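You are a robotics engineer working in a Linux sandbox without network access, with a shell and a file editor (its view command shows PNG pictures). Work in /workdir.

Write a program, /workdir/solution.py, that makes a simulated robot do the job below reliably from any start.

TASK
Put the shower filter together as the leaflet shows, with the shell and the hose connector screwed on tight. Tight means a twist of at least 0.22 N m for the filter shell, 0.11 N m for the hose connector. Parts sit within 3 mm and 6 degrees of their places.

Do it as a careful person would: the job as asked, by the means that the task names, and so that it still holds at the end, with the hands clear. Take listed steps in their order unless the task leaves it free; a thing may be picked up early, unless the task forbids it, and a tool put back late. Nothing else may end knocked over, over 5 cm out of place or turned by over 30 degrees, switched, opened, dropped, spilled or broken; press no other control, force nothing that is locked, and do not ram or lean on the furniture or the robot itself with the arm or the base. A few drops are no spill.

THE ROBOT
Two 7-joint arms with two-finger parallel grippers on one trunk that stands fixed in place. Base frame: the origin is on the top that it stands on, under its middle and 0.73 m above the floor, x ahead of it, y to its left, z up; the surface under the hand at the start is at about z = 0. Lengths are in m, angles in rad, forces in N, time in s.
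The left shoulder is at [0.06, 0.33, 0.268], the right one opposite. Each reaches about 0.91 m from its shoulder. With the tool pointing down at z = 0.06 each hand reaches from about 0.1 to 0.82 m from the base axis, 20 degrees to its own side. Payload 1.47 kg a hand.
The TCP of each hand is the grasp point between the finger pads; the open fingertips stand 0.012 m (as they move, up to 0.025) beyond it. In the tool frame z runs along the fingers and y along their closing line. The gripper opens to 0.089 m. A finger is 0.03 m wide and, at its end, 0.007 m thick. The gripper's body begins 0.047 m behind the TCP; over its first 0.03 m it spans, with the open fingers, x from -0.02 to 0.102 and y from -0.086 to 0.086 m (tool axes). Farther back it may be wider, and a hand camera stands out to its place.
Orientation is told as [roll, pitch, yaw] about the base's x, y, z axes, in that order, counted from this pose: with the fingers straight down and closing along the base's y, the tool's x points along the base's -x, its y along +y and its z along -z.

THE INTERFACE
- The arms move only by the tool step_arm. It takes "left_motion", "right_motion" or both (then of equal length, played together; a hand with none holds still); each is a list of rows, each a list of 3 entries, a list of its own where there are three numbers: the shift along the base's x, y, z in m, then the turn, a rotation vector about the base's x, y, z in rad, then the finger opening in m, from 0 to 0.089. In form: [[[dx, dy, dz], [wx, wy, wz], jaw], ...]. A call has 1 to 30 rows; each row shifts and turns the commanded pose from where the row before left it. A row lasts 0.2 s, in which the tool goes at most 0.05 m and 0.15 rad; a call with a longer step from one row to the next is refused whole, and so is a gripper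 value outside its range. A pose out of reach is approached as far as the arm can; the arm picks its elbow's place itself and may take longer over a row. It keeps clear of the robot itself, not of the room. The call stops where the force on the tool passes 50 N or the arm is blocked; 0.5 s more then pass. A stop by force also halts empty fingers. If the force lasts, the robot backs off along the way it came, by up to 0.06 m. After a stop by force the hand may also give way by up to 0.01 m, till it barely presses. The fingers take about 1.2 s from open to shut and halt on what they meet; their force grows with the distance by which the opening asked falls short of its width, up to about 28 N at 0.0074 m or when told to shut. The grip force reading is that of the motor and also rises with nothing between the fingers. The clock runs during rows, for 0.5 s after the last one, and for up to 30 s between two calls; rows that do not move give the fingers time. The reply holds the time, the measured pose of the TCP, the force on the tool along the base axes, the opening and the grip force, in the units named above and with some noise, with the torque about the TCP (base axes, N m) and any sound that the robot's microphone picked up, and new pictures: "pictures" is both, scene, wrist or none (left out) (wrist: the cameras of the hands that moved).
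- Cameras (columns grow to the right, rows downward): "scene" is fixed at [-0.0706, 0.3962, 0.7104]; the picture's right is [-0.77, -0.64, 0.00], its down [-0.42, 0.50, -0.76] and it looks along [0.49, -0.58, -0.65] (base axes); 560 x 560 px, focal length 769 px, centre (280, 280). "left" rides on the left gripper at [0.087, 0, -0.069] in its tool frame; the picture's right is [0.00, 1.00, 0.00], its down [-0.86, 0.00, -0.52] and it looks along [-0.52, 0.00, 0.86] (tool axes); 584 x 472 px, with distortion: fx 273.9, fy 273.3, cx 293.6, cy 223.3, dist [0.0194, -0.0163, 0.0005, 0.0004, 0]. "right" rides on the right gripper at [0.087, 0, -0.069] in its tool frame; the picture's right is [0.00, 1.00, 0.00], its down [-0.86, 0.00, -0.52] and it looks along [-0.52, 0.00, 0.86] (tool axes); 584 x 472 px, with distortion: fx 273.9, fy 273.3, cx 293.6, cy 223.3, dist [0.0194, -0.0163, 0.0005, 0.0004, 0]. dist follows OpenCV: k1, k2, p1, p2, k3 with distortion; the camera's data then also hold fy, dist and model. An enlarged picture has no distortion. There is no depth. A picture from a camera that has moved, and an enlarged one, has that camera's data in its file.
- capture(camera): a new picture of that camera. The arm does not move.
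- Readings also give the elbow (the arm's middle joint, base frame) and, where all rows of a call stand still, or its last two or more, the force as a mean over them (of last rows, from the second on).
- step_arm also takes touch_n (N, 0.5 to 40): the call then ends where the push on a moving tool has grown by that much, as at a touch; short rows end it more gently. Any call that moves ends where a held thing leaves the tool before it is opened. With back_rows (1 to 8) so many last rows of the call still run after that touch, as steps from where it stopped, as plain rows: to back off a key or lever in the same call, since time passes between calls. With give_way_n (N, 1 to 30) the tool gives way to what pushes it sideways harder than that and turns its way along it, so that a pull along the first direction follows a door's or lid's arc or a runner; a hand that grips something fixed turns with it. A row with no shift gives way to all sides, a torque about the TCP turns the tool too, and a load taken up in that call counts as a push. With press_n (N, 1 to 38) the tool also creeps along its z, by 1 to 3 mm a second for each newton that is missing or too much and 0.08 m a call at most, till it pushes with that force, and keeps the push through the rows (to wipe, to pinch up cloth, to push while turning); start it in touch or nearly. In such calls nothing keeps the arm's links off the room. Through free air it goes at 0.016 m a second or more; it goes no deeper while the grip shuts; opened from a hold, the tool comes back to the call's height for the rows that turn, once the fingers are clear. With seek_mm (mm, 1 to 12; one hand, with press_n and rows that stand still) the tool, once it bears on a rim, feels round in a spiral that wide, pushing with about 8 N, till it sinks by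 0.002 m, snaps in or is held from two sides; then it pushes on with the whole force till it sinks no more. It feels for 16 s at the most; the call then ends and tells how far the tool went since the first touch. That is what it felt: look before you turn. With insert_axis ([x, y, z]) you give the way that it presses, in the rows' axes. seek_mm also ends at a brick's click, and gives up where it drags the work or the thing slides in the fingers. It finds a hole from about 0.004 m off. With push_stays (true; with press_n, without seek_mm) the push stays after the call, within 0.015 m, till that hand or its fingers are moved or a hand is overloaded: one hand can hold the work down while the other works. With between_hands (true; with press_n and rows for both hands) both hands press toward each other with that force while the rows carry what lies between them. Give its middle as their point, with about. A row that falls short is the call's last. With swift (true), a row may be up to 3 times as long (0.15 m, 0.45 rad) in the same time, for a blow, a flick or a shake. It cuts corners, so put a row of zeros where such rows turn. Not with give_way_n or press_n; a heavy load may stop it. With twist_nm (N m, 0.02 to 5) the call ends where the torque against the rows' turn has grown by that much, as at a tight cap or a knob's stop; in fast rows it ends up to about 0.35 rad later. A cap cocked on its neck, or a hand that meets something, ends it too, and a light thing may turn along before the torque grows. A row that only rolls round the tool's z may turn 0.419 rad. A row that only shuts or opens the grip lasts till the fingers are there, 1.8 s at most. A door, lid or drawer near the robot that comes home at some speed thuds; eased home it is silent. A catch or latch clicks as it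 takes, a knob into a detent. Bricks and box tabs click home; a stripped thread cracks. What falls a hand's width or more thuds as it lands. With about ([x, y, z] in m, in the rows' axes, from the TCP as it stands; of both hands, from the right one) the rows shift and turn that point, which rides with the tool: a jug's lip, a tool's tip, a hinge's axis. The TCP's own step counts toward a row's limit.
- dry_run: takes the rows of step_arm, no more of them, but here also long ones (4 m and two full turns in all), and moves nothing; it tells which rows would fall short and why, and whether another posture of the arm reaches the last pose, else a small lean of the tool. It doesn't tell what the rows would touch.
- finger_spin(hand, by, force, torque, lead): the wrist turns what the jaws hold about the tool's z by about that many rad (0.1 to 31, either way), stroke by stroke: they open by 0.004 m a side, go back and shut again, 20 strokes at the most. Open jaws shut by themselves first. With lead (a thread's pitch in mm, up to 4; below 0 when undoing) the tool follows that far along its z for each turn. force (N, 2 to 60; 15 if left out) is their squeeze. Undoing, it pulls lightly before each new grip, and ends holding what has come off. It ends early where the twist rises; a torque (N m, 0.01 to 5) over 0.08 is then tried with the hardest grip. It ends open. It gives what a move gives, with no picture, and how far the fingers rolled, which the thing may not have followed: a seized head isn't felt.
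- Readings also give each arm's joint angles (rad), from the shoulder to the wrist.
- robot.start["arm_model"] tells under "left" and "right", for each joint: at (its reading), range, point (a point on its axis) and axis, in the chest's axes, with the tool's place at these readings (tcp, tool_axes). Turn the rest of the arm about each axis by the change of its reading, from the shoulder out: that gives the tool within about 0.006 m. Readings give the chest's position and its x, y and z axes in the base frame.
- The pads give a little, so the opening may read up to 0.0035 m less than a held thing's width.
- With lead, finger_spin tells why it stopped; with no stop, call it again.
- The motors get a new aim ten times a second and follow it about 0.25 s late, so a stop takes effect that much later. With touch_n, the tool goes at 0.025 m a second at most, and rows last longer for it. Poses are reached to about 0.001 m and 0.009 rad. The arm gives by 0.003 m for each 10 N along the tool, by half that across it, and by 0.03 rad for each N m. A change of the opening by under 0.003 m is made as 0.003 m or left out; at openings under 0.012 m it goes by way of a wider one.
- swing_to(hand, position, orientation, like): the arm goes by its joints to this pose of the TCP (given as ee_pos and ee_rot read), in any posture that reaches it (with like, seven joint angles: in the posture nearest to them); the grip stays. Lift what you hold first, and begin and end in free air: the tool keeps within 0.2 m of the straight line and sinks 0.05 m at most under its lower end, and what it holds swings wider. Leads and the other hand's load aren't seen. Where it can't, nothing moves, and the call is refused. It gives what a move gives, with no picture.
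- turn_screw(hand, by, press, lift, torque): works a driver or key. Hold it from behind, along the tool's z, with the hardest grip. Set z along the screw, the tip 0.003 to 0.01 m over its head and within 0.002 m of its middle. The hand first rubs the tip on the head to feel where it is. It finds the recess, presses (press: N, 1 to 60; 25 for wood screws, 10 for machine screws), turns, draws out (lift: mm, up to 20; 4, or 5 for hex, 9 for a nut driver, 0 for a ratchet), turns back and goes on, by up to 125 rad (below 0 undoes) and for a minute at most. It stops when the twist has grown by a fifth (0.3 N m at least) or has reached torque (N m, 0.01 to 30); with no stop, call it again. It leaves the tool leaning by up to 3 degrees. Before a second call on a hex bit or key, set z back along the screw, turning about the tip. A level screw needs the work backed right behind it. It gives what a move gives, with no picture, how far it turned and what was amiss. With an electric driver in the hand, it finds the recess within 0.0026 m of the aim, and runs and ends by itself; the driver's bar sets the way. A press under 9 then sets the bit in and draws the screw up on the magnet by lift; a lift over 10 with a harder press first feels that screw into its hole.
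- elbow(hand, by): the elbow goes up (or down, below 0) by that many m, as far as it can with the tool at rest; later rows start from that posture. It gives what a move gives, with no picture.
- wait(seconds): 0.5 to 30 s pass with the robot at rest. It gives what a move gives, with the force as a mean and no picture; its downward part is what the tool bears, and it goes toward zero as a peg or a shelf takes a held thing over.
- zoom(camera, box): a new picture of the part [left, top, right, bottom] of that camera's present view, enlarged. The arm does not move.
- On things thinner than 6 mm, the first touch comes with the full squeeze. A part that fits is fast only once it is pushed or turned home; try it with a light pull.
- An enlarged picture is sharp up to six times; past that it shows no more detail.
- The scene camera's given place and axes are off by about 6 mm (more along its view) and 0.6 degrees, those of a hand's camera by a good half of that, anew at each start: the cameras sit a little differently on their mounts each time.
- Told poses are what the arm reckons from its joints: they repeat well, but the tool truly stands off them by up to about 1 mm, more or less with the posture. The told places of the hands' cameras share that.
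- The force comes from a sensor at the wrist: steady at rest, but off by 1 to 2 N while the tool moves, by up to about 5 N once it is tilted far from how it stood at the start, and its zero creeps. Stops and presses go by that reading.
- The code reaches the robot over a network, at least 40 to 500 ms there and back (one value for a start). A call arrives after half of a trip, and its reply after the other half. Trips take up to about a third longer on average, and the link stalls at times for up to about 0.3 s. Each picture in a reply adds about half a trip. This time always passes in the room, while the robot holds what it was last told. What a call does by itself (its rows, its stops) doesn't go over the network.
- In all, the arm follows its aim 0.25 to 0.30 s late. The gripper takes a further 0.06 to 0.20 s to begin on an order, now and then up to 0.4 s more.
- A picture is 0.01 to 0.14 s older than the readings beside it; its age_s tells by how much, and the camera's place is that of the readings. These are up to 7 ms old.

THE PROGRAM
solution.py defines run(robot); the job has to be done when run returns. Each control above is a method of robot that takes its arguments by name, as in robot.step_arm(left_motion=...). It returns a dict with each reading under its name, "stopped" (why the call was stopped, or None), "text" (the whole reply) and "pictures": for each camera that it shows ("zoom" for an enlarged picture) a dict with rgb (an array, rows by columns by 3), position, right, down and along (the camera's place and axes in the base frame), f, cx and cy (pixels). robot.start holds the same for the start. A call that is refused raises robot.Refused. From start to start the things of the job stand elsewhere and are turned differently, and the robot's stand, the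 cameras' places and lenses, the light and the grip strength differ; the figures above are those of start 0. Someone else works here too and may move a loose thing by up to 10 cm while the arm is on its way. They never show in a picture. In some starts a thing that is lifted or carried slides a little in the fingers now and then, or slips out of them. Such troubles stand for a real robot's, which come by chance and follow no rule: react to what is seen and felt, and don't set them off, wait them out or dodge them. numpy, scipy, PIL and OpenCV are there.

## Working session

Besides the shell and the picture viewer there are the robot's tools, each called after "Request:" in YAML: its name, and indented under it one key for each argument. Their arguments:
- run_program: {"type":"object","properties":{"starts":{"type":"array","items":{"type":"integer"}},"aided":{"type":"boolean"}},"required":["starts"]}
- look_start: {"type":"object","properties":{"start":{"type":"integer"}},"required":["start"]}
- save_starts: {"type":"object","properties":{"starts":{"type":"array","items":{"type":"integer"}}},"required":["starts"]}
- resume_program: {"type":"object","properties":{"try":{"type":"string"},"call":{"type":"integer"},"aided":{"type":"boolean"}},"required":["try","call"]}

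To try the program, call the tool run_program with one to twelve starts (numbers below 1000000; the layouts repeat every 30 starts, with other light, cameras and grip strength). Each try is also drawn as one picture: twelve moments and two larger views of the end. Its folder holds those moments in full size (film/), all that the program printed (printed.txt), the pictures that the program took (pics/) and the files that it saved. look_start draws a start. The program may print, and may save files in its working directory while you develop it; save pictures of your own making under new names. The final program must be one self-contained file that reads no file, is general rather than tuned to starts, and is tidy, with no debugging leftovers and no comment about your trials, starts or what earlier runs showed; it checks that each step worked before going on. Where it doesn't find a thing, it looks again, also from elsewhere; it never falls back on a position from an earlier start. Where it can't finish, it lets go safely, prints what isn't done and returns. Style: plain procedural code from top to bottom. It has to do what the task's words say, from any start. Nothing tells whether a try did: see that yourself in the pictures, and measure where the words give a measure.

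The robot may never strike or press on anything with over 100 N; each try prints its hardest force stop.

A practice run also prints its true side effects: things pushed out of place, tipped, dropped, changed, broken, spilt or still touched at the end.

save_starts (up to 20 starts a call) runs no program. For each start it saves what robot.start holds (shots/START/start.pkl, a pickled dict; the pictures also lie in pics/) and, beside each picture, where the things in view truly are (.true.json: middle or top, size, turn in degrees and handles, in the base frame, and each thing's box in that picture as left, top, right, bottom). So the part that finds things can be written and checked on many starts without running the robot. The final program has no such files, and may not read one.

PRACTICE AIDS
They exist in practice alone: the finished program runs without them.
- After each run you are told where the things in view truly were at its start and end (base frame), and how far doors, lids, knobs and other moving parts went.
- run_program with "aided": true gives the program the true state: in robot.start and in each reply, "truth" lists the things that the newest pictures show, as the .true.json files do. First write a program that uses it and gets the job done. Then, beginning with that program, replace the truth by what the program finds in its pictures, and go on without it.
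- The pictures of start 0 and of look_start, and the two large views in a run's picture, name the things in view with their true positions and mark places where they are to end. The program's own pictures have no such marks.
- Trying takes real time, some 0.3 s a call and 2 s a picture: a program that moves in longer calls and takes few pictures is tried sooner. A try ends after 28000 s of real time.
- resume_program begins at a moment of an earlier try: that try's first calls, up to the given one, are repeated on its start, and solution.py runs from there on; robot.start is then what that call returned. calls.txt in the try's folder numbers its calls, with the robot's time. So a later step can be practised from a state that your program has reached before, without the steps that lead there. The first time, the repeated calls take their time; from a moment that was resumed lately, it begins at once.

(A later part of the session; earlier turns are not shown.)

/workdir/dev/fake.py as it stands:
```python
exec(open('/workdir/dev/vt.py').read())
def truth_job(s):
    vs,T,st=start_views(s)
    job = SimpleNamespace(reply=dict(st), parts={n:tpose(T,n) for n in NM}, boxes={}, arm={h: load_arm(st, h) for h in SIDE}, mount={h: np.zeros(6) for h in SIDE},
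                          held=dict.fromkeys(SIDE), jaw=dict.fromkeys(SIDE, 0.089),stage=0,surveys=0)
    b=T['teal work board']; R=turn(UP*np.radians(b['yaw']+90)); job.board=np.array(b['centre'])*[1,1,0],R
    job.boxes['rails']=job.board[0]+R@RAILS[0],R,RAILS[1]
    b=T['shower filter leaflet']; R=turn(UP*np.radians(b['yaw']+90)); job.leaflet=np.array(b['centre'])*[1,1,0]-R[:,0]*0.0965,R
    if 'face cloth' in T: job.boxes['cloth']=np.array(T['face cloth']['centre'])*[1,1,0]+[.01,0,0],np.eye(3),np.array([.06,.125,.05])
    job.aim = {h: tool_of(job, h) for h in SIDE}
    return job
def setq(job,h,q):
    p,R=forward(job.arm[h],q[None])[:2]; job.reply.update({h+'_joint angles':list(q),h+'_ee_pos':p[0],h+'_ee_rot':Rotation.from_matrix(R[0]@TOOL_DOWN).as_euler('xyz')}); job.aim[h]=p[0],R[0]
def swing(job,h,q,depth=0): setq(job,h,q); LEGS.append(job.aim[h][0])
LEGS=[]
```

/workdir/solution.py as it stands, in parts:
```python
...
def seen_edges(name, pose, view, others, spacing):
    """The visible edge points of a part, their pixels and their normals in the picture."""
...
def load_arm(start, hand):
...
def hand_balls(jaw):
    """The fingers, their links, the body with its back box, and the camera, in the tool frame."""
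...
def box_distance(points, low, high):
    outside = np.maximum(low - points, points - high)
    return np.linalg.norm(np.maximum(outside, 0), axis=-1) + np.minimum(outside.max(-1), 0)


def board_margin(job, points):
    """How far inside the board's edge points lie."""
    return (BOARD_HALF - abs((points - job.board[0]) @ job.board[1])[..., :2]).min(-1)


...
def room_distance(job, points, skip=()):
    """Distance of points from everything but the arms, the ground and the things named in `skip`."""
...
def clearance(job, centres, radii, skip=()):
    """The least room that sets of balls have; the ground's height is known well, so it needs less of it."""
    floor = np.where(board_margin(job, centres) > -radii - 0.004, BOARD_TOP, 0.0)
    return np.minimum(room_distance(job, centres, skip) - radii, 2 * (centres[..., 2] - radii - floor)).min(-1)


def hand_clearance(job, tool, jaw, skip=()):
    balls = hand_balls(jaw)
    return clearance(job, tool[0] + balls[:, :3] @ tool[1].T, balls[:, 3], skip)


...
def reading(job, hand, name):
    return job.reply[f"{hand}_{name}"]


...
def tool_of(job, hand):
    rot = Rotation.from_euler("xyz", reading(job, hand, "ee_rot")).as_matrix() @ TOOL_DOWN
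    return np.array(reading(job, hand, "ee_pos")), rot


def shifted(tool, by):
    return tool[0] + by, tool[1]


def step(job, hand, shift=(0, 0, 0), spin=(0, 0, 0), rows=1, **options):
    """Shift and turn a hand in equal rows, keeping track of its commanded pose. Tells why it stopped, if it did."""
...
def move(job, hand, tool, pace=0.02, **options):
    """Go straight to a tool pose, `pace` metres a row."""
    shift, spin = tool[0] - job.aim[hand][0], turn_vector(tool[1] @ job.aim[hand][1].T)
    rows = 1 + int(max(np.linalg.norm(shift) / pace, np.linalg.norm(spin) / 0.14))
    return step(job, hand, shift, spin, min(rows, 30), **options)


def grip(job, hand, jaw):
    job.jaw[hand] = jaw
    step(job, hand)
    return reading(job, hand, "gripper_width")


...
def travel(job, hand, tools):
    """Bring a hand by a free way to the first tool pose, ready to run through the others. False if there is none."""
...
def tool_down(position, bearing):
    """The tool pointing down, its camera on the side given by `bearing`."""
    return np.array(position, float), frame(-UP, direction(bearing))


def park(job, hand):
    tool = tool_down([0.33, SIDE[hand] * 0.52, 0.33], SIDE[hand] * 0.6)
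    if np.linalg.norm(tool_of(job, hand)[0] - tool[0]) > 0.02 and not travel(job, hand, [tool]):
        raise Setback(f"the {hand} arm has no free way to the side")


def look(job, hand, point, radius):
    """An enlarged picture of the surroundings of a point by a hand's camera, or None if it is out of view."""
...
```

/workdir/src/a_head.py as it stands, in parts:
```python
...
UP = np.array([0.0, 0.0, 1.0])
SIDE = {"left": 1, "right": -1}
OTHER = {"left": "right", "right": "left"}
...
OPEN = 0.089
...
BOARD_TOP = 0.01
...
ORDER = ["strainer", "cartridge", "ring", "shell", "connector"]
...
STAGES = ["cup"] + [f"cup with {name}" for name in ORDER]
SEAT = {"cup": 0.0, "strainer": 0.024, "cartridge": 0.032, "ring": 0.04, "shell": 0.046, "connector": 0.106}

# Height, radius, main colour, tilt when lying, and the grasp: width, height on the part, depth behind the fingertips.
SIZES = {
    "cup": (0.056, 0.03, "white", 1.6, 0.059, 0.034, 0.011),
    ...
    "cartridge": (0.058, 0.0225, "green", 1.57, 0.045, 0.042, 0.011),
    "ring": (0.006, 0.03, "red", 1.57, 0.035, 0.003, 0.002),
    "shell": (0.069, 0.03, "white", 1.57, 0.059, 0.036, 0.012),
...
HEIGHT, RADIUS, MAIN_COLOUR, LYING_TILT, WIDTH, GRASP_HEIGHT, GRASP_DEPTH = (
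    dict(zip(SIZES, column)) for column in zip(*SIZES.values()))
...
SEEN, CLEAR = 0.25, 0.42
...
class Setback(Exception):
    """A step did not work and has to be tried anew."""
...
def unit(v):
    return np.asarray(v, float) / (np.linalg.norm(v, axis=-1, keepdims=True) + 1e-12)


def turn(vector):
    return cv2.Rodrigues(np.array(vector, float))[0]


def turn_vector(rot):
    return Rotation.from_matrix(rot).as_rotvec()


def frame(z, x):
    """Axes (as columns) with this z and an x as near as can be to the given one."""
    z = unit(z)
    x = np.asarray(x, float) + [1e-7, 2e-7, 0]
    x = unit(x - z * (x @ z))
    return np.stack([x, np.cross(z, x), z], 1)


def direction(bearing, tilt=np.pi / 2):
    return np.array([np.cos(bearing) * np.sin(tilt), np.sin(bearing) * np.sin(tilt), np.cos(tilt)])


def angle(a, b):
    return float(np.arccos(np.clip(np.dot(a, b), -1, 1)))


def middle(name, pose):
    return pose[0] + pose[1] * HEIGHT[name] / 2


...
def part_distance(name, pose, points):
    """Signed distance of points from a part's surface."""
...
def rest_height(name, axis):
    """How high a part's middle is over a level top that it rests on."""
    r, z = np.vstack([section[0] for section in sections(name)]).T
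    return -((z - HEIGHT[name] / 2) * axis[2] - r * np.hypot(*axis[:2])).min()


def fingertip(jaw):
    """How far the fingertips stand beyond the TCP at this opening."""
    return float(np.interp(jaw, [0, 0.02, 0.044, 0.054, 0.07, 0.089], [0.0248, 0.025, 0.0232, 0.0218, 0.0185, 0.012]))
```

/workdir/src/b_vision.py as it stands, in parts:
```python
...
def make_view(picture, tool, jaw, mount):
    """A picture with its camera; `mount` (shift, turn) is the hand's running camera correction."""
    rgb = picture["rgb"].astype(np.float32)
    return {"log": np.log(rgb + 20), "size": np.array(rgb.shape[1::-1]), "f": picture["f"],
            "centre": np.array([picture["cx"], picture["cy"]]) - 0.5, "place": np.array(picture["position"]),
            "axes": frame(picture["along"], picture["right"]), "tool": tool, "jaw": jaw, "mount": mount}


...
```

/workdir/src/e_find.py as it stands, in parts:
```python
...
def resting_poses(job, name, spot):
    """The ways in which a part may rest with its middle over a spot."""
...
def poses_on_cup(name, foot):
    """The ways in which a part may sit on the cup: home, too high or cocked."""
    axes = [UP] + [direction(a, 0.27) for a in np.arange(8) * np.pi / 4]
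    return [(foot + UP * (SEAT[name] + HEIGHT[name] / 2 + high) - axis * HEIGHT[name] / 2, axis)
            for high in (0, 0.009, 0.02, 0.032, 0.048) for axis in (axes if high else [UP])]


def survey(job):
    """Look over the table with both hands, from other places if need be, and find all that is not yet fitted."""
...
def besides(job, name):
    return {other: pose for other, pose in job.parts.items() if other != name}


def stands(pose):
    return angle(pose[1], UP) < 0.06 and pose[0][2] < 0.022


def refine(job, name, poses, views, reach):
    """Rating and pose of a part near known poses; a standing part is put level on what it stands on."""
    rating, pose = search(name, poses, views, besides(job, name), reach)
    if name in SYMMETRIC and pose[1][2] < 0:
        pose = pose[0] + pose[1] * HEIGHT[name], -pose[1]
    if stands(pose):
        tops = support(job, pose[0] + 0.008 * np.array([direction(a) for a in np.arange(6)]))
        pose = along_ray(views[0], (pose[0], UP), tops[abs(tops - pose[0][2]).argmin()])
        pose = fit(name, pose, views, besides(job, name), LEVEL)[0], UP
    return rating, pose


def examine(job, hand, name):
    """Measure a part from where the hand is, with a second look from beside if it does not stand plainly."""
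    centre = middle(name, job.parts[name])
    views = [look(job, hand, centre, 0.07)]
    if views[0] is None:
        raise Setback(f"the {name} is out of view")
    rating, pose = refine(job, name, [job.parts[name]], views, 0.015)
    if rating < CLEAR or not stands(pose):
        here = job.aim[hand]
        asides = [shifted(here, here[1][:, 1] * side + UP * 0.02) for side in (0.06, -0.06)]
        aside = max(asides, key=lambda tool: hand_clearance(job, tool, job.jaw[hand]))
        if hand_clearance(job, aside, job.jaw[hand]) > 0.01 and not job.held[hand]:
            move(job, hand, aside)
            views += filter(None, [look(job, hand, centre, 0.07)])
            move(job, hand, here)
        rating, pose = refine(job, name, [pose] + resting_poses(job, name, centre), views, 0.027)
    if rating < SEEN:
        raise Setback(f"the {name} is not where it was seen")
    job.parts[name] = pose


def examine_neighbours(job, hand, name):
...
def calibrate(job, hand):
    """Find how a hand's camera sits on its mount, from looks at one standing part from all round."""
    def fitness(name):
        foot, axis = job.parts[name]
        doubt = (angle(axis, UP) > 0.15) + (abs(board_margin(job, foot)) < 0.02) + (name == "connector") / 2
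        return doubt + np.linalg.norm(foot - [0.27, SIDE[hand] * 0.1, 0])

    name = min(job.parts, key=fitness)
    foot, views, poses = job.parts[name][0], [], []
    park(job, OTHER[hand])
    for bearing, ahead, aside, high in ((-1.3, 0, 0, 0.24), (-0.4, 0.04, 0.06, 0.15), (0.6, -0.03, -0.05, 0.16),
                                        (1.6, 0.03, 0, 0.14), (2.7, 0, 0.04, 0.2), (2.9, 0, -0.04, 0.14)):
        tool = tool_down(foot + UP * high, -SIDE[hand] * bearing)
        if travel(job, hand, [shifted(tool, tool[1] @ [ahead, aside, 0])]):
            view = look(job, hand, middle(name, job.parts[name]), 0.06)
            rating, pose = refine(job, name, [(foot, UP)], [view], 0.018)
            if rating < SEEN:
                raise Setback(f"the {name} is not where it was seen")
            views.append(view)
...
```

```bash
cd /workdir && cat > src/f_steps.py <<'E'
# ---------------------------------------------------------------- taking and setting down

def cup_of(job):
    return job.parts[STAGES[job.stage]]


def carried(job, hand):
    """The pose in the room of what a hand holds."""
    position, rot = tool_of(job, hand)
    foot, axis = job.held[hand][1]
    return position + rot @ foot, rot @ axis


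def note_hold(job, hand, name, pose):
    position, rot = tool_of(job, hand)
    job.held[hand] = name, ((pose[0] - position) @ rot, pose[1] @ rot)


def tool_for(job, hand, pose, bearing):
    """The tool pose that brings the held part to a pose, with the closing line across `bearing`."""
    foot, axis = job.held[hand][1]
    rot = frame(pose[1], direction(bearing - np.pi / 2)) @ frame(axis, [0, 1, 0]).T
    return pose[0] - rot @ foot, rot


def backed(tool, by):
    return shifted(tool, -by * tool[1][:, 2])


def turn_between(a, b):
    return float(np.linalg.norm(turn_vector(a[1] @ b[1].T)))


def loose_jaw(name):
    """The opening at which the fingers pass a part; the ring is taken from within."""
    return 0.02 if name == "ring" else WIDTH[name] + 0.014


def grasp(name, pose, bearing, lean=0.0, corner=0):
    """The tool pose that grips a part across its axis, in the pads' middle or, with `corner` 1 or -1, at their edge."""
    across = direction(bearing - np.pi / 2)
    rot = frame(-pose[1], np.cross(across, -pose[1])) @ turn([0, lean, 0])
    depth = min(GRASP_DEPTH[name], 0.005) if corner else GRASP_DEPTH[name]
    point = pose[0] + pose[1] * (GRASP_HEIGHT[name] - 0.003 * abs(corner))
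    return point - rot @ [0.009 * corner, 0, fingertip(WIDTH[name]) - depth], rot


def free_grasps(job, hand, name, loyalty):
    """The grasps of a part that touch nothing else, straight ones first; `loyalty` favours the hand's present turn."""
    pose, ranked = job.parts[name], []
    lying = abs(pose[1][2]) < 0.7
    bearings = np.arctan2(pose[1][1], pose[1][0]) + np.arange(0, 2 * np.pi, np.pi if lying else np.pi / 12)
    balls = hand_balls(loose_jaw(name))
    for size in [0.0] if name == "ring" else np.arange(0, 2.5, 0.15):
        for bearing, lean, corner in itertools.product(bearings, {size, -size}, (0, 1, -1) if size else [0]):
            tool = grasp(name, pose, bearing, lean, corner)
            centres = np.array([backed(tool, by)[0] + balls[:, :3] @ tool[1].T for by in np.linspace(0, HOVER, 6)])
            room = min(clearance(job, centres, balls[:, 3], [name]).min(), 0.016)
            if room > 0.001 and (part_distance(name, pose, centres) - balls[:, 3]).min() > 0:
                merit = 25 * room - size - 0.3 * abs(corner) - 0.35 * (lean > 0)
                ranked.append((merit - loyalty * turn_between(tool, job.aim[hand]), tool))
        if ranked and max(merit for merit, _ in ranked) > 0.2 - size:
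            break
    return [tool for _, tool in sorted(ranked, key=lambda entry: -entry[0])]


def reach_first(job, hand, choices):
    """Travel to the first of several runs of tool poses that the arm can make, and give that run."""
    for tools in choices:
        if travel(job, hand, tools):
            return tools
    raise Setback(f"the {hand} hand finds no free way to its work")


def close_on(job, hand, name, tool):
    """Feel the way to a grasp and grip the part."""
    if move(job, hand, tool, 0.005, touch_n=4):
        raise Setback(f"the fingers met something on their way to the {name}")
    if name == "ring":
        for jaw in np.linspace(0.026, WIDTH[name], 3):
            grip(job, hand, jaw)
    elif abs(grip(job, hand, 0) - WIDTH[name]) > 0.004:
        raise Setback(f"the fingers did not close on the {name}")


def take(job, name):
    """Lift a part with the hand that is better placed for it, and give that hand."""
    hand = "left" if job.parts[name][0][1] > (0.15, -0.15)[job.setbacks % 4 == 3] else "right"
    park(job, OTHER[hand])
    if not job.mount[hand].any():
        calibrate(job, hand)
    grip(job, hand, loose_jaw(name))
    reach_first(job, hand, [[backed(tool, HOVER), tool] for tool in free_grasps(job, hand, name, 0.03)[:16]])
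    examine(job, hand, name)
    examine_neighbours(job, hand, name)
    _, tool = reach_first(job, hand, [[backed(tool, HOVER), tool] for tool in free_grasps(job, hand, name, 0.1)[:16]])
    close_on(job, hand, name, tool)
    note_hold(job, hand, name, job.parts.pop(name))
    if step(job, hand, UP * 0.05, rows=7):
        raise Setback(f"the {name} did not come up with the hand")
    check_hold(job, hand)
    return hand


def check_hold(job, hand):
    """See that a hand still has its part, and where it has slid to."""
    name, pose = job.held[hand][0], carried(job, hand)
    rot, pinch = tool_of(job, hand)[1], pose[0] + pose[1] * GRASP_HEIGHT[name]
    turns = [turn(rot[:, 1] * by) for by in (0, 0.15, -0.15, 0.3, -0.3)]
    poses = [(pinch + by @ (pose[0] - pinch) - UP * down, by @ pose[1]) for by in turns for down in (0, 0.005)]
    rating, seen = search(name, poses, [look(job, hand, middle(name, pose), 0.055)], {}, 0.003)
    if rating < SEEN:
        raise Setback(f"the {name} is not in the hand as it should be")
    if np.linalg.norm(seen[0] - pose[0]) > 0.0015 or angle(seen[1], pose[1]) > 0.05:
        note_hold(job, hand, name, seen)


def withdraw(job, hand):
    """Back off along the fingers, and upward if they lean, till the hand is clear."""
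    tool = job.aim[hand]
    way = unit(0.3 * UP - tool[1][:, 2])
    tools = [shifted(tool, way * by) for by in np.arange(0, 0.13, 0.01)]
    move(job, hand, max(tools, key=lambda there: min(hand_clearance(job, there, job.jaw[hand]), 0.025)), 0.012)


def release(job, hand):
    name = job.held[hand][0]
    job.parts[name], job.held[hand] = carried(job, hand), None
    grip(job, hand, loose_jaw(name))
    withdraw(job, hand)


def holder(foot, bearing):
    """The left hand's way to its grip round the cup, from the side and a little from above."""
    rot = frame(direction(bearing, 1.92), UP)
    tool = foot + UP * 0.026 - rot[:, 2] * 0.011, rot
    return [shifted(backed(tool, 0.06), UP * 0.03), backed(tool, 0.045), tool]


def site_room(job, foot, skip):
    """The most room that the holding hand can have at a site of the cup, and for each of its bearings."""
    return {bearing: min(hand_clearance(job, tool, OPEN, skip) for tool in holder(foot, bearing))
            for bearing in HOLD_BEARINGS}


def site_merit(job, name, foot):
    """How well a spot suits a part; for the cup it is below 0 where the work cannot be done."""
    gap = room_distance(job, foot + np.outer([0.005, 0.03, 0.06], UP), [name]).min() - RADIUS[name]
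    merit = min(gap - 0.022, 0.04, board_margin(job, foot) - 0.04)
    if name in STAGES:
        room = max(site_room(job, foot, [name] + ORDER[:-1]).values())
        return min(merit, -3 * box_distance(foot[:2], *SITE), 5 * (room - 0.006))
    return merit - 0.03 * np.linalg.norm(foot - [0.3, 0, 0])


def set_down(job, hand):
    """Stand the held part on a free spot of the board, or lay it there if this grip cannot stand it up."""
    name, ranked = job.held[hand][0], []
    grid = itertools.product(np.arange(-0.09, 0.1, 0.015), np.arange(-0.2, 0.21, 0.02), [BOARD_TOP])
    spots = sorted(job.board[0] + np.array(list(grid)) @ job.board[1].T, key=lambda spot: -site_merit(job, name, spot))
    for size in (0, 0.2, 0.4, LYING_TILT[name]):
        for i, tilt, bearing in itertools.product((0, 4, 12), {size, -size}, np.arange(12) * np.pi / 6):
            axis = direction(bearing, tilt)
            tool = tool_for(job, hand, (spots[i] + UP * rest_height(name, axis) - axis * HEIGHT[name] / 2, axis), bearing)
            room = min(hand_clearance(job, backed(tool, by), loose_jaw(name)) for by in (0, 0.03))
            if room > 0.001:
                ranked.append((25 * min(room, 0.016) - 5 * size - 0.03 * i - 0.1 * turn_between(tool, job.aim[hand]), tool))
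    ranked.sort(key=lambda entry: -entry[0])
    _, tool = reach_first(job, hand, [[shifted(tool, UP * 0.05), tool] for _, tool in ranked])
    sink = np.clip(hand_clearance(job, tool, WIDTH[name]) / 2 - 0.0005, 0, 0.003)
    move(job, hand, shifted(tool, -UP * sink), 0.002, touch_n=2.5)
    release(job, hand)


def set_cup(job):
    """See to it that the cup stands where both hands can work on it."""
    name = STAGES[job.stage]
    for _ in range(4):
        foot, axis = cup_of(job)
        if angle(axis, UP) < 0.4 and site_merit(job, name, foot * [1, 1, 0] + UP * BOARD_TOP) > 0:
            return
        hand = take(job, name)
        set_down(job, hand)
        examine(job, hand, name)
    raise Setback("the cup does not stand where it can be worked on")


def fetch(job, name):
    """Get a part into a hand along the fingers, standing it up first if need be, and give that hand."""
    for _ in range(4):
        hand = take(job, name)
        if angle(job.held[hand][1][1], -UP) < 0.12:
            return hand
        set_down(job, hand)
        examine(job, hand, name)
    raise Setback(f"the {name} cannot be gripped straight")


# ---------------------------------------------------------------- fitting

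def bearings_near(job, hand):
    """Bearings for the camera all round, the nearest to the present one first."""
    x, y = job.aim[hand][1][:2, 0]
    return np.arctan2(y, x) + np.array([0, 1, -1, 2, -2, 3, -3, 4]) * np.pi / 4


def turned(tool, by):
    """The poses on a tool's way as it screws down by this angle."""
    return [(tool[0], turn(-UP * by * share) @ tool[1]) for share in (0, 0.5, 1)]


def put_on(job, hand, name):
    """Lower the held part onto the cup, start its thread if it has one, and let go."""
    def way(bearing):
        foot = cup_of(job)[0]
        top = HEIGHT[STAGES[job.stage]]
        over, low = (tool_for(job, hand, (foot + UP * z, UP), bearing) for z in (top + 0.02, LOWERED[name]))
        return [shifted(over, direction(bearing) * -0.05), over, *turned(low, LONG_STROKE * (name in THREADS))]

    bearings = [bearing for bearing in bearings_near(job, hand)
                if hand_clearance(job, way(bearing)[2], loose_jaw(name), STAGES) > 0.005]
    x, y = reach_first(job, hand, map(way, bearings))[1][1][:2, 1]
    check_hold(job, hand)
    examine(job, hand, STAGES[job.stage])
    if not stands(cup_of(job)) or angle(job.held[hand][1][1], -UP) > 0.2:
        raise Setback(f"the {name} cannot be set straight on the cup")
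    _, over, low, *_ = way(np.arctan2(y, x) + np.pi / 2)
    if move(job, hand, over, 0.01):
        raise Setback(f"the {name} did not arrive over the cup")
    move(job, hand, low, 0.002, touch_n=2.5)
    if tool_of(job, hand)[0][2] - low[0][2] > 0.005 and name != "ring":
        step(job, hand, rows=3, press_n=10, seek_mm=3, insert_axis=[0, 0, -1])
    if name in THREADS:
        to_axis = carried(job, hand)[0] - tool_of(job, hand)[0]
        step(job, hand, spin=-UP * LONG_STROKE, rows=30, press_n=5, twist_nm=0.08, insert_axis=[0, 0, -1],
             about=to_axis.tolist())
    release(job, hand)


def come_over(job, name, bearings, height, stroke=0.0):
    """Bring the right hand over the cup, ready to turn at a height, measure the part on it and give the bearing."""
    foot = cup_of(job)[0]
    top = max(HEIGHT[STAGES[job.stage]], (job.parts[name][0] - foot)[2] + HEIGHT[name])
    runs = [[tool_down(foot + UP * (top + 0.05), bearing), *turned(tool_down(foot + UP * height, bearing), stroke)]
            for bearing in bearings]
    x, y = reach_first(job, "right", runs)[0][1][:2, 0]
    if name not in THREADS:
        examine(job, "right", STAGES[job.stage])
    examine(job, "right", name)
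    if name in THREADS:
        job.parts[STAGES[job.stage]] = np.array([*job.parts[name][0][:2], foot[2]]), UP
    if not on_cup(job, name):
        raise Setback(f"the {name} is not on the cup")
    return np.arctan2(y, x)


def press_on(job, name, bearing, jaw, force):
    """Press on a part on the cup with the fingertips, and tell how far above its seat it then is."""
    foot, pose = cup_of(job)[0], job.parts[name]
    top = middle(name, pose)[2] + rest_height(name, -pose[1]) - foot[2]
    home = tool_down(foot + UP * (SEAT[name] + HEIGHT[name] + fingertip(jaw)), bearing)
    grip(job, "right", jaw)
    move(job, "right", tool_down([*foot[:2], job.aim["right"][0][2]], bearing))
    if not move(job, "right", tool_down(foot + UP * (top + fingertip(jaw) + 0.005), bearing), 0.005, touch_n=3):
        move(job, "right", shifted(home, -UP * 0.004), 0.001, touch_n=2.5)
    step(job, "right", rows=8, press_n=force)
    return tool_of(job, "right")[0][2] - home[0][2]


def press_home(job, name):
    """Push the strainer or the cartridge down onto its seat."""
    bearing = come_over(job, name, bearings_near(job, "right"), 0.1)
    for force in (12, 24, 38):
        if press_on(job, name, bearing, 0.02 * (name == "cartridge"), force) < 0.0015:
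            return
    raise Setback(f"the {name} does not go down onto its seat")


def seat_ring(job):
    """Push the ring down the cup's neck onto the shoulder, its highest side first."""
    for force in (4, 6, 9, 12):
        come_over(job, "ring", bearings_near(job, "right"), 0.07)
        x, y = job.parts["ring"][1][:2]
        bearings = sorted(np.arctan2(y, x) + np.array([0.5, -0.5]) * np.pi,
                          key=lambda bearing: turn_between(tool_down(UP, bearing), job.aim["right"]))
        high = press_on(job, "ring", come_over(job, "ring", bearings, 0.07), 0.055, force)
        withdraw(job, "right")
        if high < 0.0015:
            return
    raise Setback("the ring does not go down onto the shoulder")


def grip_on_cup(job, name, bearing):
    tool = grasp(name, (job.parts[name][0], UP), bearing)
    grip(job, "right", loose_jaw(name))
    move(job, "right", tool_down([*tool[0][:2], job.aim["right"][0][2]], bearing))
    close_on(job, "right", name, tool)


def turn_back(job, name, bearing):
    """Open the right hand, turn it back to a bearing and grip again."""
    x, y = job.aim["right"][1][:2, 0]
    back = (bearing - np.arctan2(y, x) + 0.5) % (2 * np.pi) - 0.5
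    grip(job, "right", loose_jaw(name))
    step(job, "right", spin=UP * back, rows=1 + int(abs(back) / 0.148))


def run_down(job, name):
    """Turn a part down its thread in long strokes till it is snug; the cup's own friction holds against that."""
    bearing = come_over(job, name, bearings_near(job, "right"), 0.1, LONG_STROKE)
    grip_on_cup(job, name, bearing)
    for _ in range(12):
        before = tool_of(job, "right")[0]
        snug = step(job, "right", spin=-UP * LONG_STROKE, rows=30, press_n=4, twist_nm=0.07)
        turn_back(job, name, bearing)
        job.parts[name] = job.parts[name][0] + UP * (tool_of(job, "right")[0] - before), UP
        if snug or job.parts[name][0][2] - cup_of(job)[0][2] < SEAT[name] - 0.003:
            break
        grip(job, "right", 0)
    grip(job, "right", loose_jaw(name))
    withdraw(job, "right")


def twist(job):
    """The torque with which the right hand screws down."""
    step(job, "right", rows=2)
    return reading(job, "right", "moment")[2]


def tighten(job, name):
    """Hold the cup with the left hand and turn the part with the right till the twist is enough."""
    pitch, wanted, stroke = THREADS[name]
    foot = cup_of(job)[0]
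    rooms = site_room(job, foot, STAGES + [name])
    park(job, "right")
    grip(job, "left", OPEN)
    ways = [holder(foot, bearing) for bearing in sorted(rooms, key=lambda bearing: -min(rooms[bearing], 0.01))]
    _, near, hold = reach_first(job, "left", ways)
    if move(job, "left", near, 0.005, touch_n=4):
        raise Setback("the left hand met something on its way to the cup")
    close_on(job, "left", "cup", hold)
    bearing = come_over(job, name, [np.arctan2(*hold[1][1::-1, 2]) + stroke / 2], 0.11, stroke)
    grip_on_cup(job, name, bearing)
    zero = twist(job)
    for _ in range(30):
        step(job, "right", -UP * pitch * stroke / 2 / np.pi, -UP * stroke, rows=20, twist_nm=wanted / 3)
        for _ in range(30):
            if twist(job) - zero > wanted or turn_between(tool_down(UP, bearing), job.aim["right"]) > stroke - 0.01:
                break
            step(job, "right", spin=-UP * 0.02)
        tight = twist(job) - zero > 0.9 * wanted
        turn_back(job, name, bearing)
        if tight:
            break
        zero = twist(job)
        grip(job, "right", 0)
    withdraw(job, "right")
    park(job, "right")
    grip(job, "left", OPEN)
    withdraw(job, "left")
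    park(job, "left")
    if not tight:
        raise Setback(f"the {name} does not get tight")


def add_part(job, name):
    if not on_cup(job, name):
        set_cup(job)
        put_on(job, fetch(job, name), name)
    park(job, "left")
    if name in THREADS:
        run_down(job, name)
        tighten(job, name)
        if press_on(job, name, come_over(job, name, bearings_near(job, "right"), 0.14), 0.0, 3) > 0.003:
            pass
    elif name == "ring":
        seat_ring(job)
    else:
        press_home(job, name)
    withdraw(job, "right")
    del job.parts[name]
    job.parts[STAGES[job.stage + 1]] = job.parts.pop(STAGES[job.stage])
    job.stage += 1


# ---------------------------------------------------------------- the job

def new_job(robot):
    start, unseen = robot.start, (np.array([9.0, 0, 0]), np.eye(3))
    job = SimpleNamespace(robot=robot, reply=start, stage=0, surveys=0, setbacks=0, parts={}, boxes={}, board=unseen,
                          leaflet=unseen, held=dict.fromkeys(SIDE), jaw=dict.fromkeys(SIDE, OPEN),
                          arm={hand: load_arm(start, hand) for hand in SIDE}, mount={hand: np.zeros(6) for hand in SIDE})
    job.aim = {hand: tool_of(job, hand) for hand in SIDE}
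    return job


def let_go(job):
    """Put down what the hands carry, open them and draw them back, the upper one first."""
    for hand in sorted(SIDE, key=lambda hand: -tool_of(job, hand)[0][2]):
        width = reading(job, hand, "gripper_width")
        if job.held[hand] and width > 0.005:
            step(job, hand, UP * max(0.0, 0.2 - job.aim[hand][0][2]), rows=15)
            set_down(job, hand)
        else:
            job.held[hand] = None
            grip(job, hand, min(width + 0.014, OPEN) if job.jaw[hand] == 0 else job.jaw[hand])
            withdraw(job, hand)


def work(job):
    survey(job)
    if not job.mount["right"].any():
        calibrate(job, "right")
    for name in ORDER[job.stage:]:
        if name not in job.parts:
            survey(job)
        add_part(job, name)


def run(robot):
    job = new_job(robot)
    while job.stage < len(ORDER) and job.setbacks < MOST_SETBACKS:
        try:
            let_go(job)
            work(job)
        except (Setback, robot.Refused) as setback:
            job.setbacks += 1
            print(f"Trying again: {setback}.")
    try:
        let_go(job)
        for hand in SIDE:
            park(job, hand)
    except (Setback, robot.Refused) as setback:
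        print(f"The hands are not back at the sides: {setback}.")
    if job.stage < len(ORDER):
        print("Not fitted:", ", ".join(ORDER[job.stage:]))
    else:
        print("The filter is put together.")
E
python - <<'E'
p='/workdir/src/a_head.py'; s=open(p).read()
s=s.replace('''
# Height, radius''','''LOWERED = {"strainer": 0.023, "cartridge": 0.031, "ring": 0.0905, "shell": 0.052, "connector": 0.111}

# Pitch, twist to reach, and the turn that the right hand has room for while the left one holds the cup.
THREADS = {"shell": (0.003, 0.33, 1.2), "connector": (0.0018, 0.165, 1.6)}
LONG_STROKE = 4.2
HOLD_BEARINGS = [-1.7, -1.57, -1.85, -1.35]
SITE = np.array([[0.2, -0.2], [0.33, 0.06]])
HOVER = 0.07
MOST_SETBACKS = 3

# Height, radius''')
open(p,'w').write(s)
p='/workdir/src/e_find.py'; s=open(p).read()
s=s.replace('''def refine(job''','''def on_cup(job, name):
    foot, axis = job.parts.get(STAGES[job.stage], (UP, -UP))
    near = np.hypot(*(middle(name, job.parts[name]) - foot)[:2]) < 0.015
    return near and angle(axis, UP) < 0.4 and [name] == ORDER[job.stage:][:1]


def refine(job''')
s=s.replace('''        rating, pose = refine(job, name, [pose] + resting_poses(job, name, centre), views, 0.027)
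''','''        poses = (poses_on_cup(name, job.parts[STAGES[job.stage]][0]) if on_cup(job, name)
                 else resting_poses(job, name, centre))
        rating, pose = refine(job, name, [pose] + poses, views, 0.009 if on_cup(job, name) else 0.027)
''')
s=s.replace('''    return {other: pose for other, pose in job.parts.items() if other != name}''','''    """All other parts, held or not."""
    held = {job.held[hand][0]: carried(job, hand) for hand in SIDE if job.held[hand]}
    return {other: pose for other, pose in {**job.parts, **held}.items() if other != name}''')
s=s.replace('''    park(job, OTHER[hand])
    for bearing''','''    park(job, OTHER[hand])
    for bearing''')
open(p,'w').write(s)
E
cat > dev/shim.py <<'E'


# ======== development shim
import builtins, functools, pickle, time, traceback, os
NM={'cup':'filter cup','strainer':'strainer','cartridge':'pleated cartridge','ring':'sealing ring','shell':'filter shell','connector':'hose connector'}
D=SimpleNamespace(T={},depth=0,t=0,n=0,job=None,calls=0,views=[])
def L(*a):
    with open('log.txt','a') as f: builtins.print('%4d %3.0f'%(D.calls,D.t),' '*D.depth+' '.join(str(x) for x in a),file=f)
def F(v,k=1000,n=1): return '['+' '.join('%.*f'%(n,x*k) for x in v)+']'
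def print(*a): builtins.print(*a); L('PRINT',*a)
def TR(n):
    x=D.T.get(NM[n.split()[0]])
    return '%s%s y%d t%d'%(n[:4],F(x['centre'],n=0),x['yaw'],x['tilt']) if x else ''
class Logged:
    def __init__(s,r): s.r=r; s.start=r.start; s.Refused=r.Refused
    def __getattr__(s,name):
        def call(**k):
            try: r=getattr(s.r,name)(**k)
            except s.r.Refused as e: D.calls+=1; L('REFUSED',name,str(e)[:200]); raise
            D.t=r['t']; D.calls+=1; t=r.get('truth')
            if t: D.T.update({x['name']:x for x in (t if isinstance(t,list) else t['things'])})
            if name in('zoom','capture'): return r
            h=k.get('hand') or ('left' if 'left_motion' in k else 'right')
            ex=[l[:260] for l in r['text'].split('\n') if not l.startswith(('t:','left_','right_','chest','left joints','right joints'))]
            ex=[e.split('; the commanded pose')[0].replace('the force on the tool changed by as much as was asked','TOUCH') for e in ex]
            op=' '.join('%s=%.2g'%(a[:5],b) for a,b in k.items() if a.endswith(('_n','_nm','_mm')))
            j=D.job; tr=[TR(n) for n in ORDER[j.stage:][:1]+['cup']] if j and (op or r[h+'_grasp_force']>5) else []
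            L('.'+name[:5],h[0],op,F(r[h+'_ee_pos']),F(r[h+'_ee_rot'],1,2),'F'+F(r[h+'_wrist_force'],1),'M'+F(r[h+'_moment'],1,2),'w%.1f g%.0f'%(r[h+'_gripper_width']*1000,r[h+'_grasp_force']),*tr,*ex)
            return r
        return call
def traced(name):
    f=globals()[name]
    def g(*a,**k):
        L(name,*[x if isinstance(x,str) else '%.3g'%x for x in a if isinstance(x,(str,float,int))]); D.depth+=1; t=time.process_time()
        if name in SNAP: pickle.dump({k:v for k,v in vars(D.job).items() if k not in('robot','reply')},open('job_%d_%s.pkl'%(D.calls,name),'wb'))
        try: r=f(*a,**k)
        finally: D.depth-=1
        if isinstance(r,(float,np.floating)) or r is False or time.process_time()-t>4 and name in('travel','free_grasps','find_parts'): L(name,'->',r if np.isscalar(r) else '','cpu %.1f'%(time.process_time()-t))
        return r
    globals()[name]=g
SNAP=('add_part','tighten','run_down','seat_ring','let_go','take','put_on')
for n in 'survey calibrate take set_down put_on press_home press_on seat_ring run_down tighten add_part let_go check_hold examine travel find_parts free_grasps'.split(): traced(n)
def PS(name,pose):
    x=D.T.get(NM[name.split()[0]]); base=name.split()[0]
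    return F(pose[0])+' tilt %.1f'%np.degrees(angle(pose[1],UP))+(' err'+F(middle(base,pose)-x['centre'])+' t%d'%x['tilt'] if x else '')
def draw(view,bodies,tag,others={}):
    im=(np.exp(view['log'])-19.5).clip(0,255).astype(np.uint8)[...,::-1].copy()
    D.n+=1; fn='v%04d_%d_%s'%(D.calls,D.n,tag.replace(' ','_'))
    pickle.dump(dict({k:view[k] for k in('size','f','centre','place','axes','tool','jaw')},mount=view['mount'].copy(),png=cv2.imencode('.png',im)[1],bodies=bodies,others=others,truth=dict(D.T)),open(fn+'.pkl','wb'))
    for n,p in bodies.items():
        for u in seen_edges(n,p,view,{**others,**bodies},0.003)[1]: cv2.circle(im,(int(u[0]*16),int(u[1]*16)),16,(255,0,255),-1,cv2.LINE_AA,4)
    cv2.imwrite(fn+'.jpg',im)
_refine,_search,_find_parts,_new_job,_run,_calibrate=refine,search,find_parts,new_job,run,calibrate
def refine(job,name,poses,views,reach):
    r,p=_refine(job,name,poses,views,reach); L('SEE',name,'%.2f'%r,len(views),PS(name,p))
    for v in views: draw(v,{name:p},name,besides(job,name))
    return r,p
def search(name,poses,views,others,reach,*a):
    r,p=_search(name,poses,views,others,reach,*a)
    if reach==0.003:
        L('HELD',name,'%.2f'%r,PS(name,p),'d'+F((p[0]-poses[0][0])@views[0]['tool'][1]),'was',PS(name,poses[0])); draw(views[0],{name:p},'held '+name)
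    return r,p
def find_parts(job,views,found):
    _find_parts(job,views,found)
    for n,p in found.items(): L('FOUND',n,PS(n,p))
    for v in views: draw(v,found,'survey')
def calibrate(job,hand):
    _calibrate(job,hand); L('MOUNT',F(job.mount[hand]),*[n+PS(n,p) for n,p in job.parts.items()][:0])
def new_job(robot):
    D.job=_new_job(robot); return D.job
def run(robot):
    try: MAIN(Logged(robot))
    except Exception: L(traceback.format_exc()); raise
    finally: L('END cpu %.0f'%time.process_time())
MAIN=_run
E
cat > dev/mk.sh <<'E'
#!/bin/bash
cd /workdir; cat src/[a-z]_*.py dev/shim.py "$@" > solution.py; python -m py_compile solution.py
E
chmod +x dev/mk.sh; dev/mk.sh
cat > /tmp/t.py <<'E'
exec(open('dev/fake.py').read())
for s in range(30):
    job=truth_job(s); t=time.time()
    m=site_merit(job,'cup',cup_of(job)[0]*[1,1,0]+UP*.01)
    grid = itertools.product(np.arange(-0.09, 0.1, 0.015), np.arange(-0.2, 0.21, 0.02), [BOARD_TOP])
    spots = job.board[0] + np.array(list(grid)) @ job.board[1].T; ms=np.array([site_merit(job,'cup',p) for p in spots]); t1=time.time()-t
    print(s,'cup',cup_of(job)[0],'%.3f'%m,'best',spots[ms.argmax()],'%.3f'%ms.max(),(ms>0).sum(),'%.1fs'%t1,[(len(g:=free_grasps(job,'right',n,0.03)),round(angle(g[0][1][:,2],-UP),2) if g else None) for n in NM],'%.1fs'%(time.time()-t-t1))
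E
python /tmp/t.py
```

```text
0 cup [0.34 0.1  0.01] -0.137 best [0.27 0.   0.01] 0.040 77 1.7s [(24, 0.0), (24, 0.0), (24, 0.0), (0, None), (24, 0.0), (0, None)] 2.4s
1 cup [ 0.29 -0.    0.01] 0.012 best [ 0.22 -0.    0.01] 0.012 45 1.4s [(24, 0.0), (22, 0.0), (24, 0.0), (0, None), (24, 0.0), (24, 0.0)] 0.2s
2 cup [0.38 0.18 0.01] -0.403 best [ 0.23 -0.07  0.01] 0.012 49 1.4s [(24, 0.0), (24, 0.0), (24, 0.0), (0, None), (24, 0.0), (24, 0.0)] 0.2s
3 cup [0.32 0.03 0.01] 0.012 best [0.23 0.06 0.01] 0.012 19 1.3s [(24, 0.0), (24, 0.0), (24, 0.0), (0, None), (24, 0.0), (24, 0.0)] 0.1s
4 cup [0.32 0.02 0.01] 0.012 best [ 0.24 -0.03  0.01] 0.012 42 1.3s [(24, 0.0), (24, 0.0), (24, 0.0), (0, None), (24, 0.0), (17, 0.0)] 0.1s
5 cup [0.24 0.07 0.01] -0.018 best [0.28 0.05 0.01] 0.012 21 1.4s [(24, 0.0), (24, 0.0), (24, 0.0), (0, None), (24, 0.0), (16, 0.0)] 0.2s
6 cup [ 0.31 -0.01  0.01] 0.012 best [ 0.27 -0.07  0.01] 0.012 46 1.3s [(24, 0.0), (24, 0.0), (24, 0.0), (0, None), (24, 0.0), (18, 0.0)] 0.1s
7 cup [ 0.31 -0.12  0.01] 0.012 best [ 0.23 -0.11  0.01] 0.012 69 1.3s [(24, 0.0), (24, 0.0), (24, 0.0), (0, None), (24, 0.0), (24, 0.0)] 0.1s
8 cup [ 0.28 -0.15  0.01] 0.012 best [ 0.22 -0.15  0.01] 0.012 68 1.2s [(24, 0.0), (24, 0.0), (24, 0.0), (0, None), (24, 0.0), (24, 0.0)] 0.1s
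9 cup [ 0.24 -0.03  0.01] 0.012 best [ 0.21 -0.02  0.01] 0.012 45 1.2s [(24, 0.0), (24, 0.0), (24, 0.0), (0, None), (24, 0.0), (24, 0.0)] 0.1s
10 cup [ 0.28 -0.04  0.01] 0.008 best [ 0.25 -0.03  0.01] 0.012 37 1.3s [(24, 0.0), (24, 0.0), (24, 0.0), (0, None), (24, 0.0), (24, 0.0)] 0.2s
11 cup [0.28 0.09 0.01] -0.081 best [0.22 0.03 0.01] 0.012 32 1.3s [(24, 0.0), (24, 0.0), (24, 0.0), (0, None), (24, 0.0), (18, 0.0)] 0.1s
12 cup [ 0.38 -0.32  0.  ] -0.382 best [0.27 0.06 0.01] 0.012 25 1.3s [(24, 0.0), (24, 0.0), (24, 0.0), (0, None), (24, 0.0), (24, 0.0)] 0.1s
13 cup [0.29 0.   0.01] 0.012 best [ 0.24 -0.02  0.01] 0.012 42 1.3s [(24, 0.0), (24, 0.0), (24, 0.0), (0, None), (24, 0.0), (24, 0.0)] 0.1s
14 cup [0.32 0.09 0.01] -0.087 best [ 0.31 -0.05  0.01] 0.012 15 1.4s [(24, 0.0), (24, 0.0), (24, 0.0), (0, None), (24, 0.0), (24, 0.0)] 0.2s
15 cup [0.34 0.29 0.01] -0.691 best [0.21 0.03 0.01] 0.012 16 1.4s [(24, 0.0), (24, 0.0), (24, 0.0), (0, None), (24, 0.0), (24, 0.0)] 0.2s
16 cup [0.32 0.11 0.01] -0.141 best [0.23 0.02 0.01] 0.040 69 1.4s [(24, 0.0), (24, 0.0), (24, 0.0), (0, None), (24, 0.0), (24, 0.0)] 0.2s
17 cup [0.4 0.3 0. ] -0.745 best [ 0.25 -0.02  0.01] 0.012 32 1.3s [(24, 0.0), (24, 0.0), (24, 0.0), (0, None), (24, 0.0), (18, 0.0)] 0.1s
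18 cup [ 0.25 -0.1   0.01] 0.012 best [ 0.24 -0.12  0.01] 0.012 66 1.3s [(24, 0.0), (24, 0.0), (24, 0.0), (0, None), (24, 0.0), (24, 0.0)] 0.1s
19 cup [ 0.23 -0.15  0.01] -0.008 best [ 0.21 -0.12  0.01] 0.012 50 1.3s [(24, 0.0), (24, 0.0), (24, 0.0), (0, None), (24, 0.0), (24, 0.0)] 0.1s
20 cup [ 0.32 -0.1   0.01] 0.012 best [ 0.22 -0.09  0.01] 0.012 70 1.4s [(24, 0.0), (24, 0.0), (24, 0.0), (0, None), (24, 0.0), (16, 0.0)] 0.2s
21 cup [0.37 0.14 0.01] -0.259 best [ 0.24 -0.13  0.01] 0.012 56 1.4s [(24, 0.0), (24, 0.0), (24, 0.0), (0, None), (24, 0.0), (24, 0.0)] 0.2s
22 cup [ 0.41 -0.27  0.01] -0.310 best [ 0.27 -0.05  0.01] 0.012 23 1.3s [(24, 0.0), (24, 0.0), (24, 0.0), (0, None), (24, 0.0), (23, 0.0)] 0.1s
23 cup [ 0.23 -0.1   0.01] 0.012 best [ 0.21 -0.12  0.01] 0.012 73 1.4s [(24, 0.0), (24, 0.0), (24, 0.0), (0, None), (24, 0.0), (23, 0.0)] 0.2s
24 cup [ 0.29 -0.09  0.01] 0.001 best [ 0.21 -0.07  0.01] 0.012 46 1.3s [(24, 0.0), (9, 0.0), (24, 0.0), (0, None), (24, 0.0), (18, 0.0)] 0.1s
25 cup [ 0.25 -0.09  0.01] 0.005 best [ 0.25 -0.06  0.01] 0.012 48 1.3s [(24, 0.0), (24, 0.0), (24, 0.0), (0, None), (24, 0.0), (24, 0.0)] 0.1s
26 cup [ 0.34 -0.43  0.  ] -0.700 best [ 0.3  -0.    0.01] 0.016 68 1.3s [(24, 0.0), (24, 0.0), (24, 0.0), (0, None), (24, 0.0), (23, 0.0)] 0.1s
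27 cup [0.3  0.02 0.01] -0.001 best [ 0.26 -0.01  0.01] 0.012 24 1.3s [(24, 0.0), (24, 0.0), (24, 0.0), (0, None), (24, 0.0), (24, 0.0)] 0.1s
28 cup [0.29 0.14 0.01] -0.234 best [ 0.25 -0.02  0.01] 0.012 36 1.3s [(24, 0.0), (24, 0.0), (24, 0.0), (0, None), (24, 0.0), (24, 0.0)] 0.2s
29 cup [ 0.42 -0.17  0.01] -0.285 best [0.32 0.02 0.01] 0.012 7 1.3s [(24, 0.0), (24, 0.0), (24, 0.0), (0, None), (24, 0.0), (20, 0.0)] 0.1s
```

```bash
cd /workdir && python - <<'E'
p='src/f_steps.py'; s=open(p).read()
s=s.replace('''    """The most room that the holding hand can have at a site of the cup, and for each of its bearings."""
    return {bearing: min(hand_clearance(job, tool, OPEN, skip) for tool in holder(foot, bearing))
            for bearing in HOLD_BEARINGS}
''','''    """The room that the holding hand has at a site of the cup, for each of its bearings."""
    balls = hand_balls(OPEN)
    centres = [[at + balls[:, :3] @ rot.T for at, rot in holder(foot, bearing)] for bearing in HOLD_BEARINGS]
    return dict(zip(HOLD_BEARINGS, (room_distance(job, np.array(centres), skip) - balls[:, 3]).min((1, 2))))
''').replace("5 * (room - 0.006))","room - 0.01)")
open(p,'w').write(s)
p='src/a_head.py'; s=open(p).read()
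s=s.replace('1.57, 0.035, 0.003, 0.002)','1.57, 0.035, 0.003, 0.0015)')
open(p,'w').write(s)
E
dev/mk.sh
cat > /tmp/t.py <<'E'
exec(open('dev/fake.py').read())
job=truth_job(1); t=holder(cup_of(job)[0],-1.7)[2]
for jaw in (OPEN,0.059):
    b=hand_balls(jaw); c=t[0]+b[:,:3]@t[1].T; z=c[:,2]-b[:,3]-0.01; o=np.argsort(z)[:6]; print(np.c_[b[o],z[o]]*1000)
for d in ('runs/016_start0','runs/016_start17','runs/016_start24'):
    s=int(d.split('start')[1]); pics=pickle.load(open(d+'/pics.pkl','rb')); job=truth_job(s); tp=dict(job.parts); f={}
    views=[make_view(z,z['tcp'],0.089,np.zeros(6)) for z in pics]; find_parts(job,views,f)
    for n in f:
        if angle(f[n][1],UP)>0.2:
            job.parts[n]=middle(n,tp[n])-f[n][1]*HEIGHT[n]/2,f[n][1]; t=time.time(); g=free_grasps(job,'right',n,0.03)
            print(s,n,f[n][1],len(g),[(round(angle(x[1][:,2],-f[n][1]),2),round(angle(x[1][:,2],-UP),2),x[1][:,0]) for x in g[:3]],'%.1f'%(time.time()-t))
E
python /tmp/t.py
```

```text
[[-51.   -12.   -83.     6.     4.24]
 [-51.    -4.   -83.     6.     4.24]
 [-51.     4.   -83.     6.     4.24]
 [-51.    12.   -83.     6.     4.24]
 [-51.   -12.   -93.67   6.     7.89]
 [-51.    -4.   -93.67   6.     7.89]]
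[[-51.   -12.   -83.     6.     4.24]
 [-51.    -4.   -83.     6.     4.24]
 [-51.     4.   -83.     6.     4.24]
 [-51.    12.   -83.     6.     4.24]
 [-51.   -12.   -93.67   6.     7.89]
 [-51.    -4.   -93.67   6.     7.89]]
0 cup [0.33 0.07 0.94] 24 [(0.0, 0.34, array([-0.94,  0.05,  0.33])), (0.0, 0.34, array([-0.92, -0.2 ,  0.34])), (0.0, 0.34, array([-0.91,  0.29,  0.3 ]))] 0.0
0 connector [ 0.98  0.06 -0.21] 7 [(1.5, 0.28, array([-0.96, -0.06,  0.27])), (1.65, 0.13, array([-0.99, -0.06,  0.13])), (1.95, 0.17, array([-0.98, -0.06, -0.17]))] 0.2
17 cup [ 0.12  0.99 -0.01] 4 [(0.45, 1.13, array([-0.05, -0.42,  0.91])), (0.3, 1.28, array([-0.04, -0.28,  0.96])), (0.45, 1.13, array([-0.05, -0.42,  0.91]))] 0.0
17 strainer [-0.4  -0.    0.92] 58 [(0.15, 0.39, array([ 0.31,  0.95, -0.03])), (0.15, 0.35, array([0.54, 0.84, 0.07])), (0.15, 0.31, array([0.73, 0.67, 0.15]))] 0.2
24 strainer [-0.33  0.    0.94] 42 [(0.45, 0.3, array([ 0.76, -0.62, -0.2 ])), (0.45, 0.22, array([ 0.89, -0.44, -0.15])), (0.45, 0.15, array([ 0.97, -0.23, -0.13]))] 0.4
```

Request:
run_program:
  starts: [1,9]
  aided: true

```text
start 1: the program crashed; ended at 13 s after 8 calls; force stops 0; side effects: none; picture: runs/017_start1/film.png
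truly, at the start (base frame, m): filter cup middle [0.286, -0.003, 0.038], turned 12.0 degrees; strainer middle [0.137, 0.036, 0.035], turned -12.0 degrees; pleated cartridge middle [0.322, 0.176, 0.039], turned -94.0 degrees; sealing ring middle [0.203, -0.106, 0.02], turned -94.0 degrees; filter shell middle [0.362, -0.111, 0.045], turned 50.0 degrees; hose connector middle [0.357, 0.102, 0.028], turned 127.0 degrees; shower filter leaflet middle [0.551, 0.086, 0.133], turned -91.0 degrees; teal work board middle [0.267, 0.015, 0.009], turned -94.0 degrees; face cloth middle [0.412, 0.543, 0.018], its own corners [[0.47, 0.545, 0.003], [0.446, 0.441, 0.018], [0.392, 0.421, 0.029], [0.469, 0.659, 0.003]], 29% lying open
truly, at the end (base frame, m): filter cup middle [0.286, -0.003, 0.038], turned 12.0 degrees; strainer middle [0.137, 0.036, 0.035], turned -12.0 degrees; pleated cartridge middle [0.322, 0.176, 0.039], turned -94.0 degrees; sealing ring middle [0.203, -0.106, 0.02], turned -94.0 degrees; filter shell middle [0.362, -0.111, 0.045], turned 50.0 degrees; hose connector middle [0.357, 0.102, 0.028], turned 127.0 degrees; shower filter leaflet middle [0.551, 0.086, 0.133], turned -91.0 degrees
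Traceback (most recent call last):
  File "solution.py", line 1459, in run
    try: MAIN(Logged(robot))
         ~~~~^^^^^^^^^^^^^^^
  File "solution.py", line 1374, in run
    work(job)
    ~~~~^^^^^
  File "solution.py", line 1360, in work
    survey(job)
    ~~~~~~^^^^^
  File "solution.py", line 1423, in g
    try: r=f(*a,**k)
           ~^^^^^^^^
  File "solution.py", line 843, in survey
    views += [zoom(job, hand, box) for box in ([0, 0, 330, 280], [254, 0, 584, 280])]
              ~~~~^^^^^^^^^^^^^^^^
  File "solution.py", line 623, in zoom
    picture = job.robot.zoom(camera=hand, box=box)["pictures"]["zoom"]
              ~~~~~~~~~~~~~~^^^^^^^^^^^^^^^^^^^^^^
  File "solution.py", line 1407, in call
    D.t=r['t']; D.calls+=1; t=r.get('truth')
        ~^^^^^
KeyError: 't'

start 9: the program crashed; ended at 13 s after 8 calls; force stops 0; side effects: none; picture: runs/017_start9/film.png
truly, at the start (base frame, m): filter cup middle [0.239, -0.026, 0.038], turned -53.0 degrees; strainer middle [0.166, 0.149, 0.035], turned 130.0 degrees; pleated cartridge middle [0.385, 0.083, 0.039], turned 104.0 degrees; sealing ring middle [0.207, -0.13, 0.02], turned -87.0 degrees; filter shell middle [0.31, -0.135, 0.045], turned 100.0 degrees; hose connector middle [0.382, -0.015, 0.028], turned 51.0 degrees; shower filter leaflet middle [0.544, 0.013, 0.133], turned -91.0 degrees; teal work board middle [0.255, -0.002, 0.009], turned -87.0 degrees
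truly, at the end (base frame, m): filter cup middle [0.239, -0.026, 0.038], turned -53.0 degrees; strainer middle [0.166, 0.149, 0.035], turned 130.0 degrees; pleated cartridge middle [0.385, 0.083, 0.039], turned 104.0 degrees; sealing ring middle [0.207, -0.13, 0.02], turned -87.0 degrees; filter shell middle [0.31, -0.135, 0.045], turned 100.0 degrees; hose connector middle [0.382, -0.015, 0.028], turned 51.0 degrees; shower filter leaflet middle [0.544, 0.013, 0.133], turned -91.0 degrees
Traceback (most recent call last):
  File "solution.py", line 1459, in run
    try: MAIN(Logged(robot))
         ~~~~^^^^^^^^^^^^^^^
  File "solution.py", line 1374, in run
    work(job)
    ~~~~^^^^^
  File "solution.py", line 1360, in work
    survey(job)
    ~~~~~~^^^^^
  File "solution.py", line 1423, in g
    try: r=f(*a,**k)
           ~^^^^^^^^
  File "solution.py", line 843, in survey
    views += [zoom(job, hand, box) for box in ([0, 0, 330, 280], [254, 0, 584, 280])]
              ~~~~^^^^^^^^^^^^^^^^
  File "solution.py", line 623, in zoom
    picture = job.robot.zoom(camera=hand, box=box)["pictures"]["zoom"]
              ~~~~~~~~~~~~~~^^^^^^^^^^^^^^^^^^^^^^
  File "solution.py", line 1407, in call
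    D.t=r['t']; D.calls+=1; t=r.get('truth')
        ~^^^^^
KeyError: 't'
```

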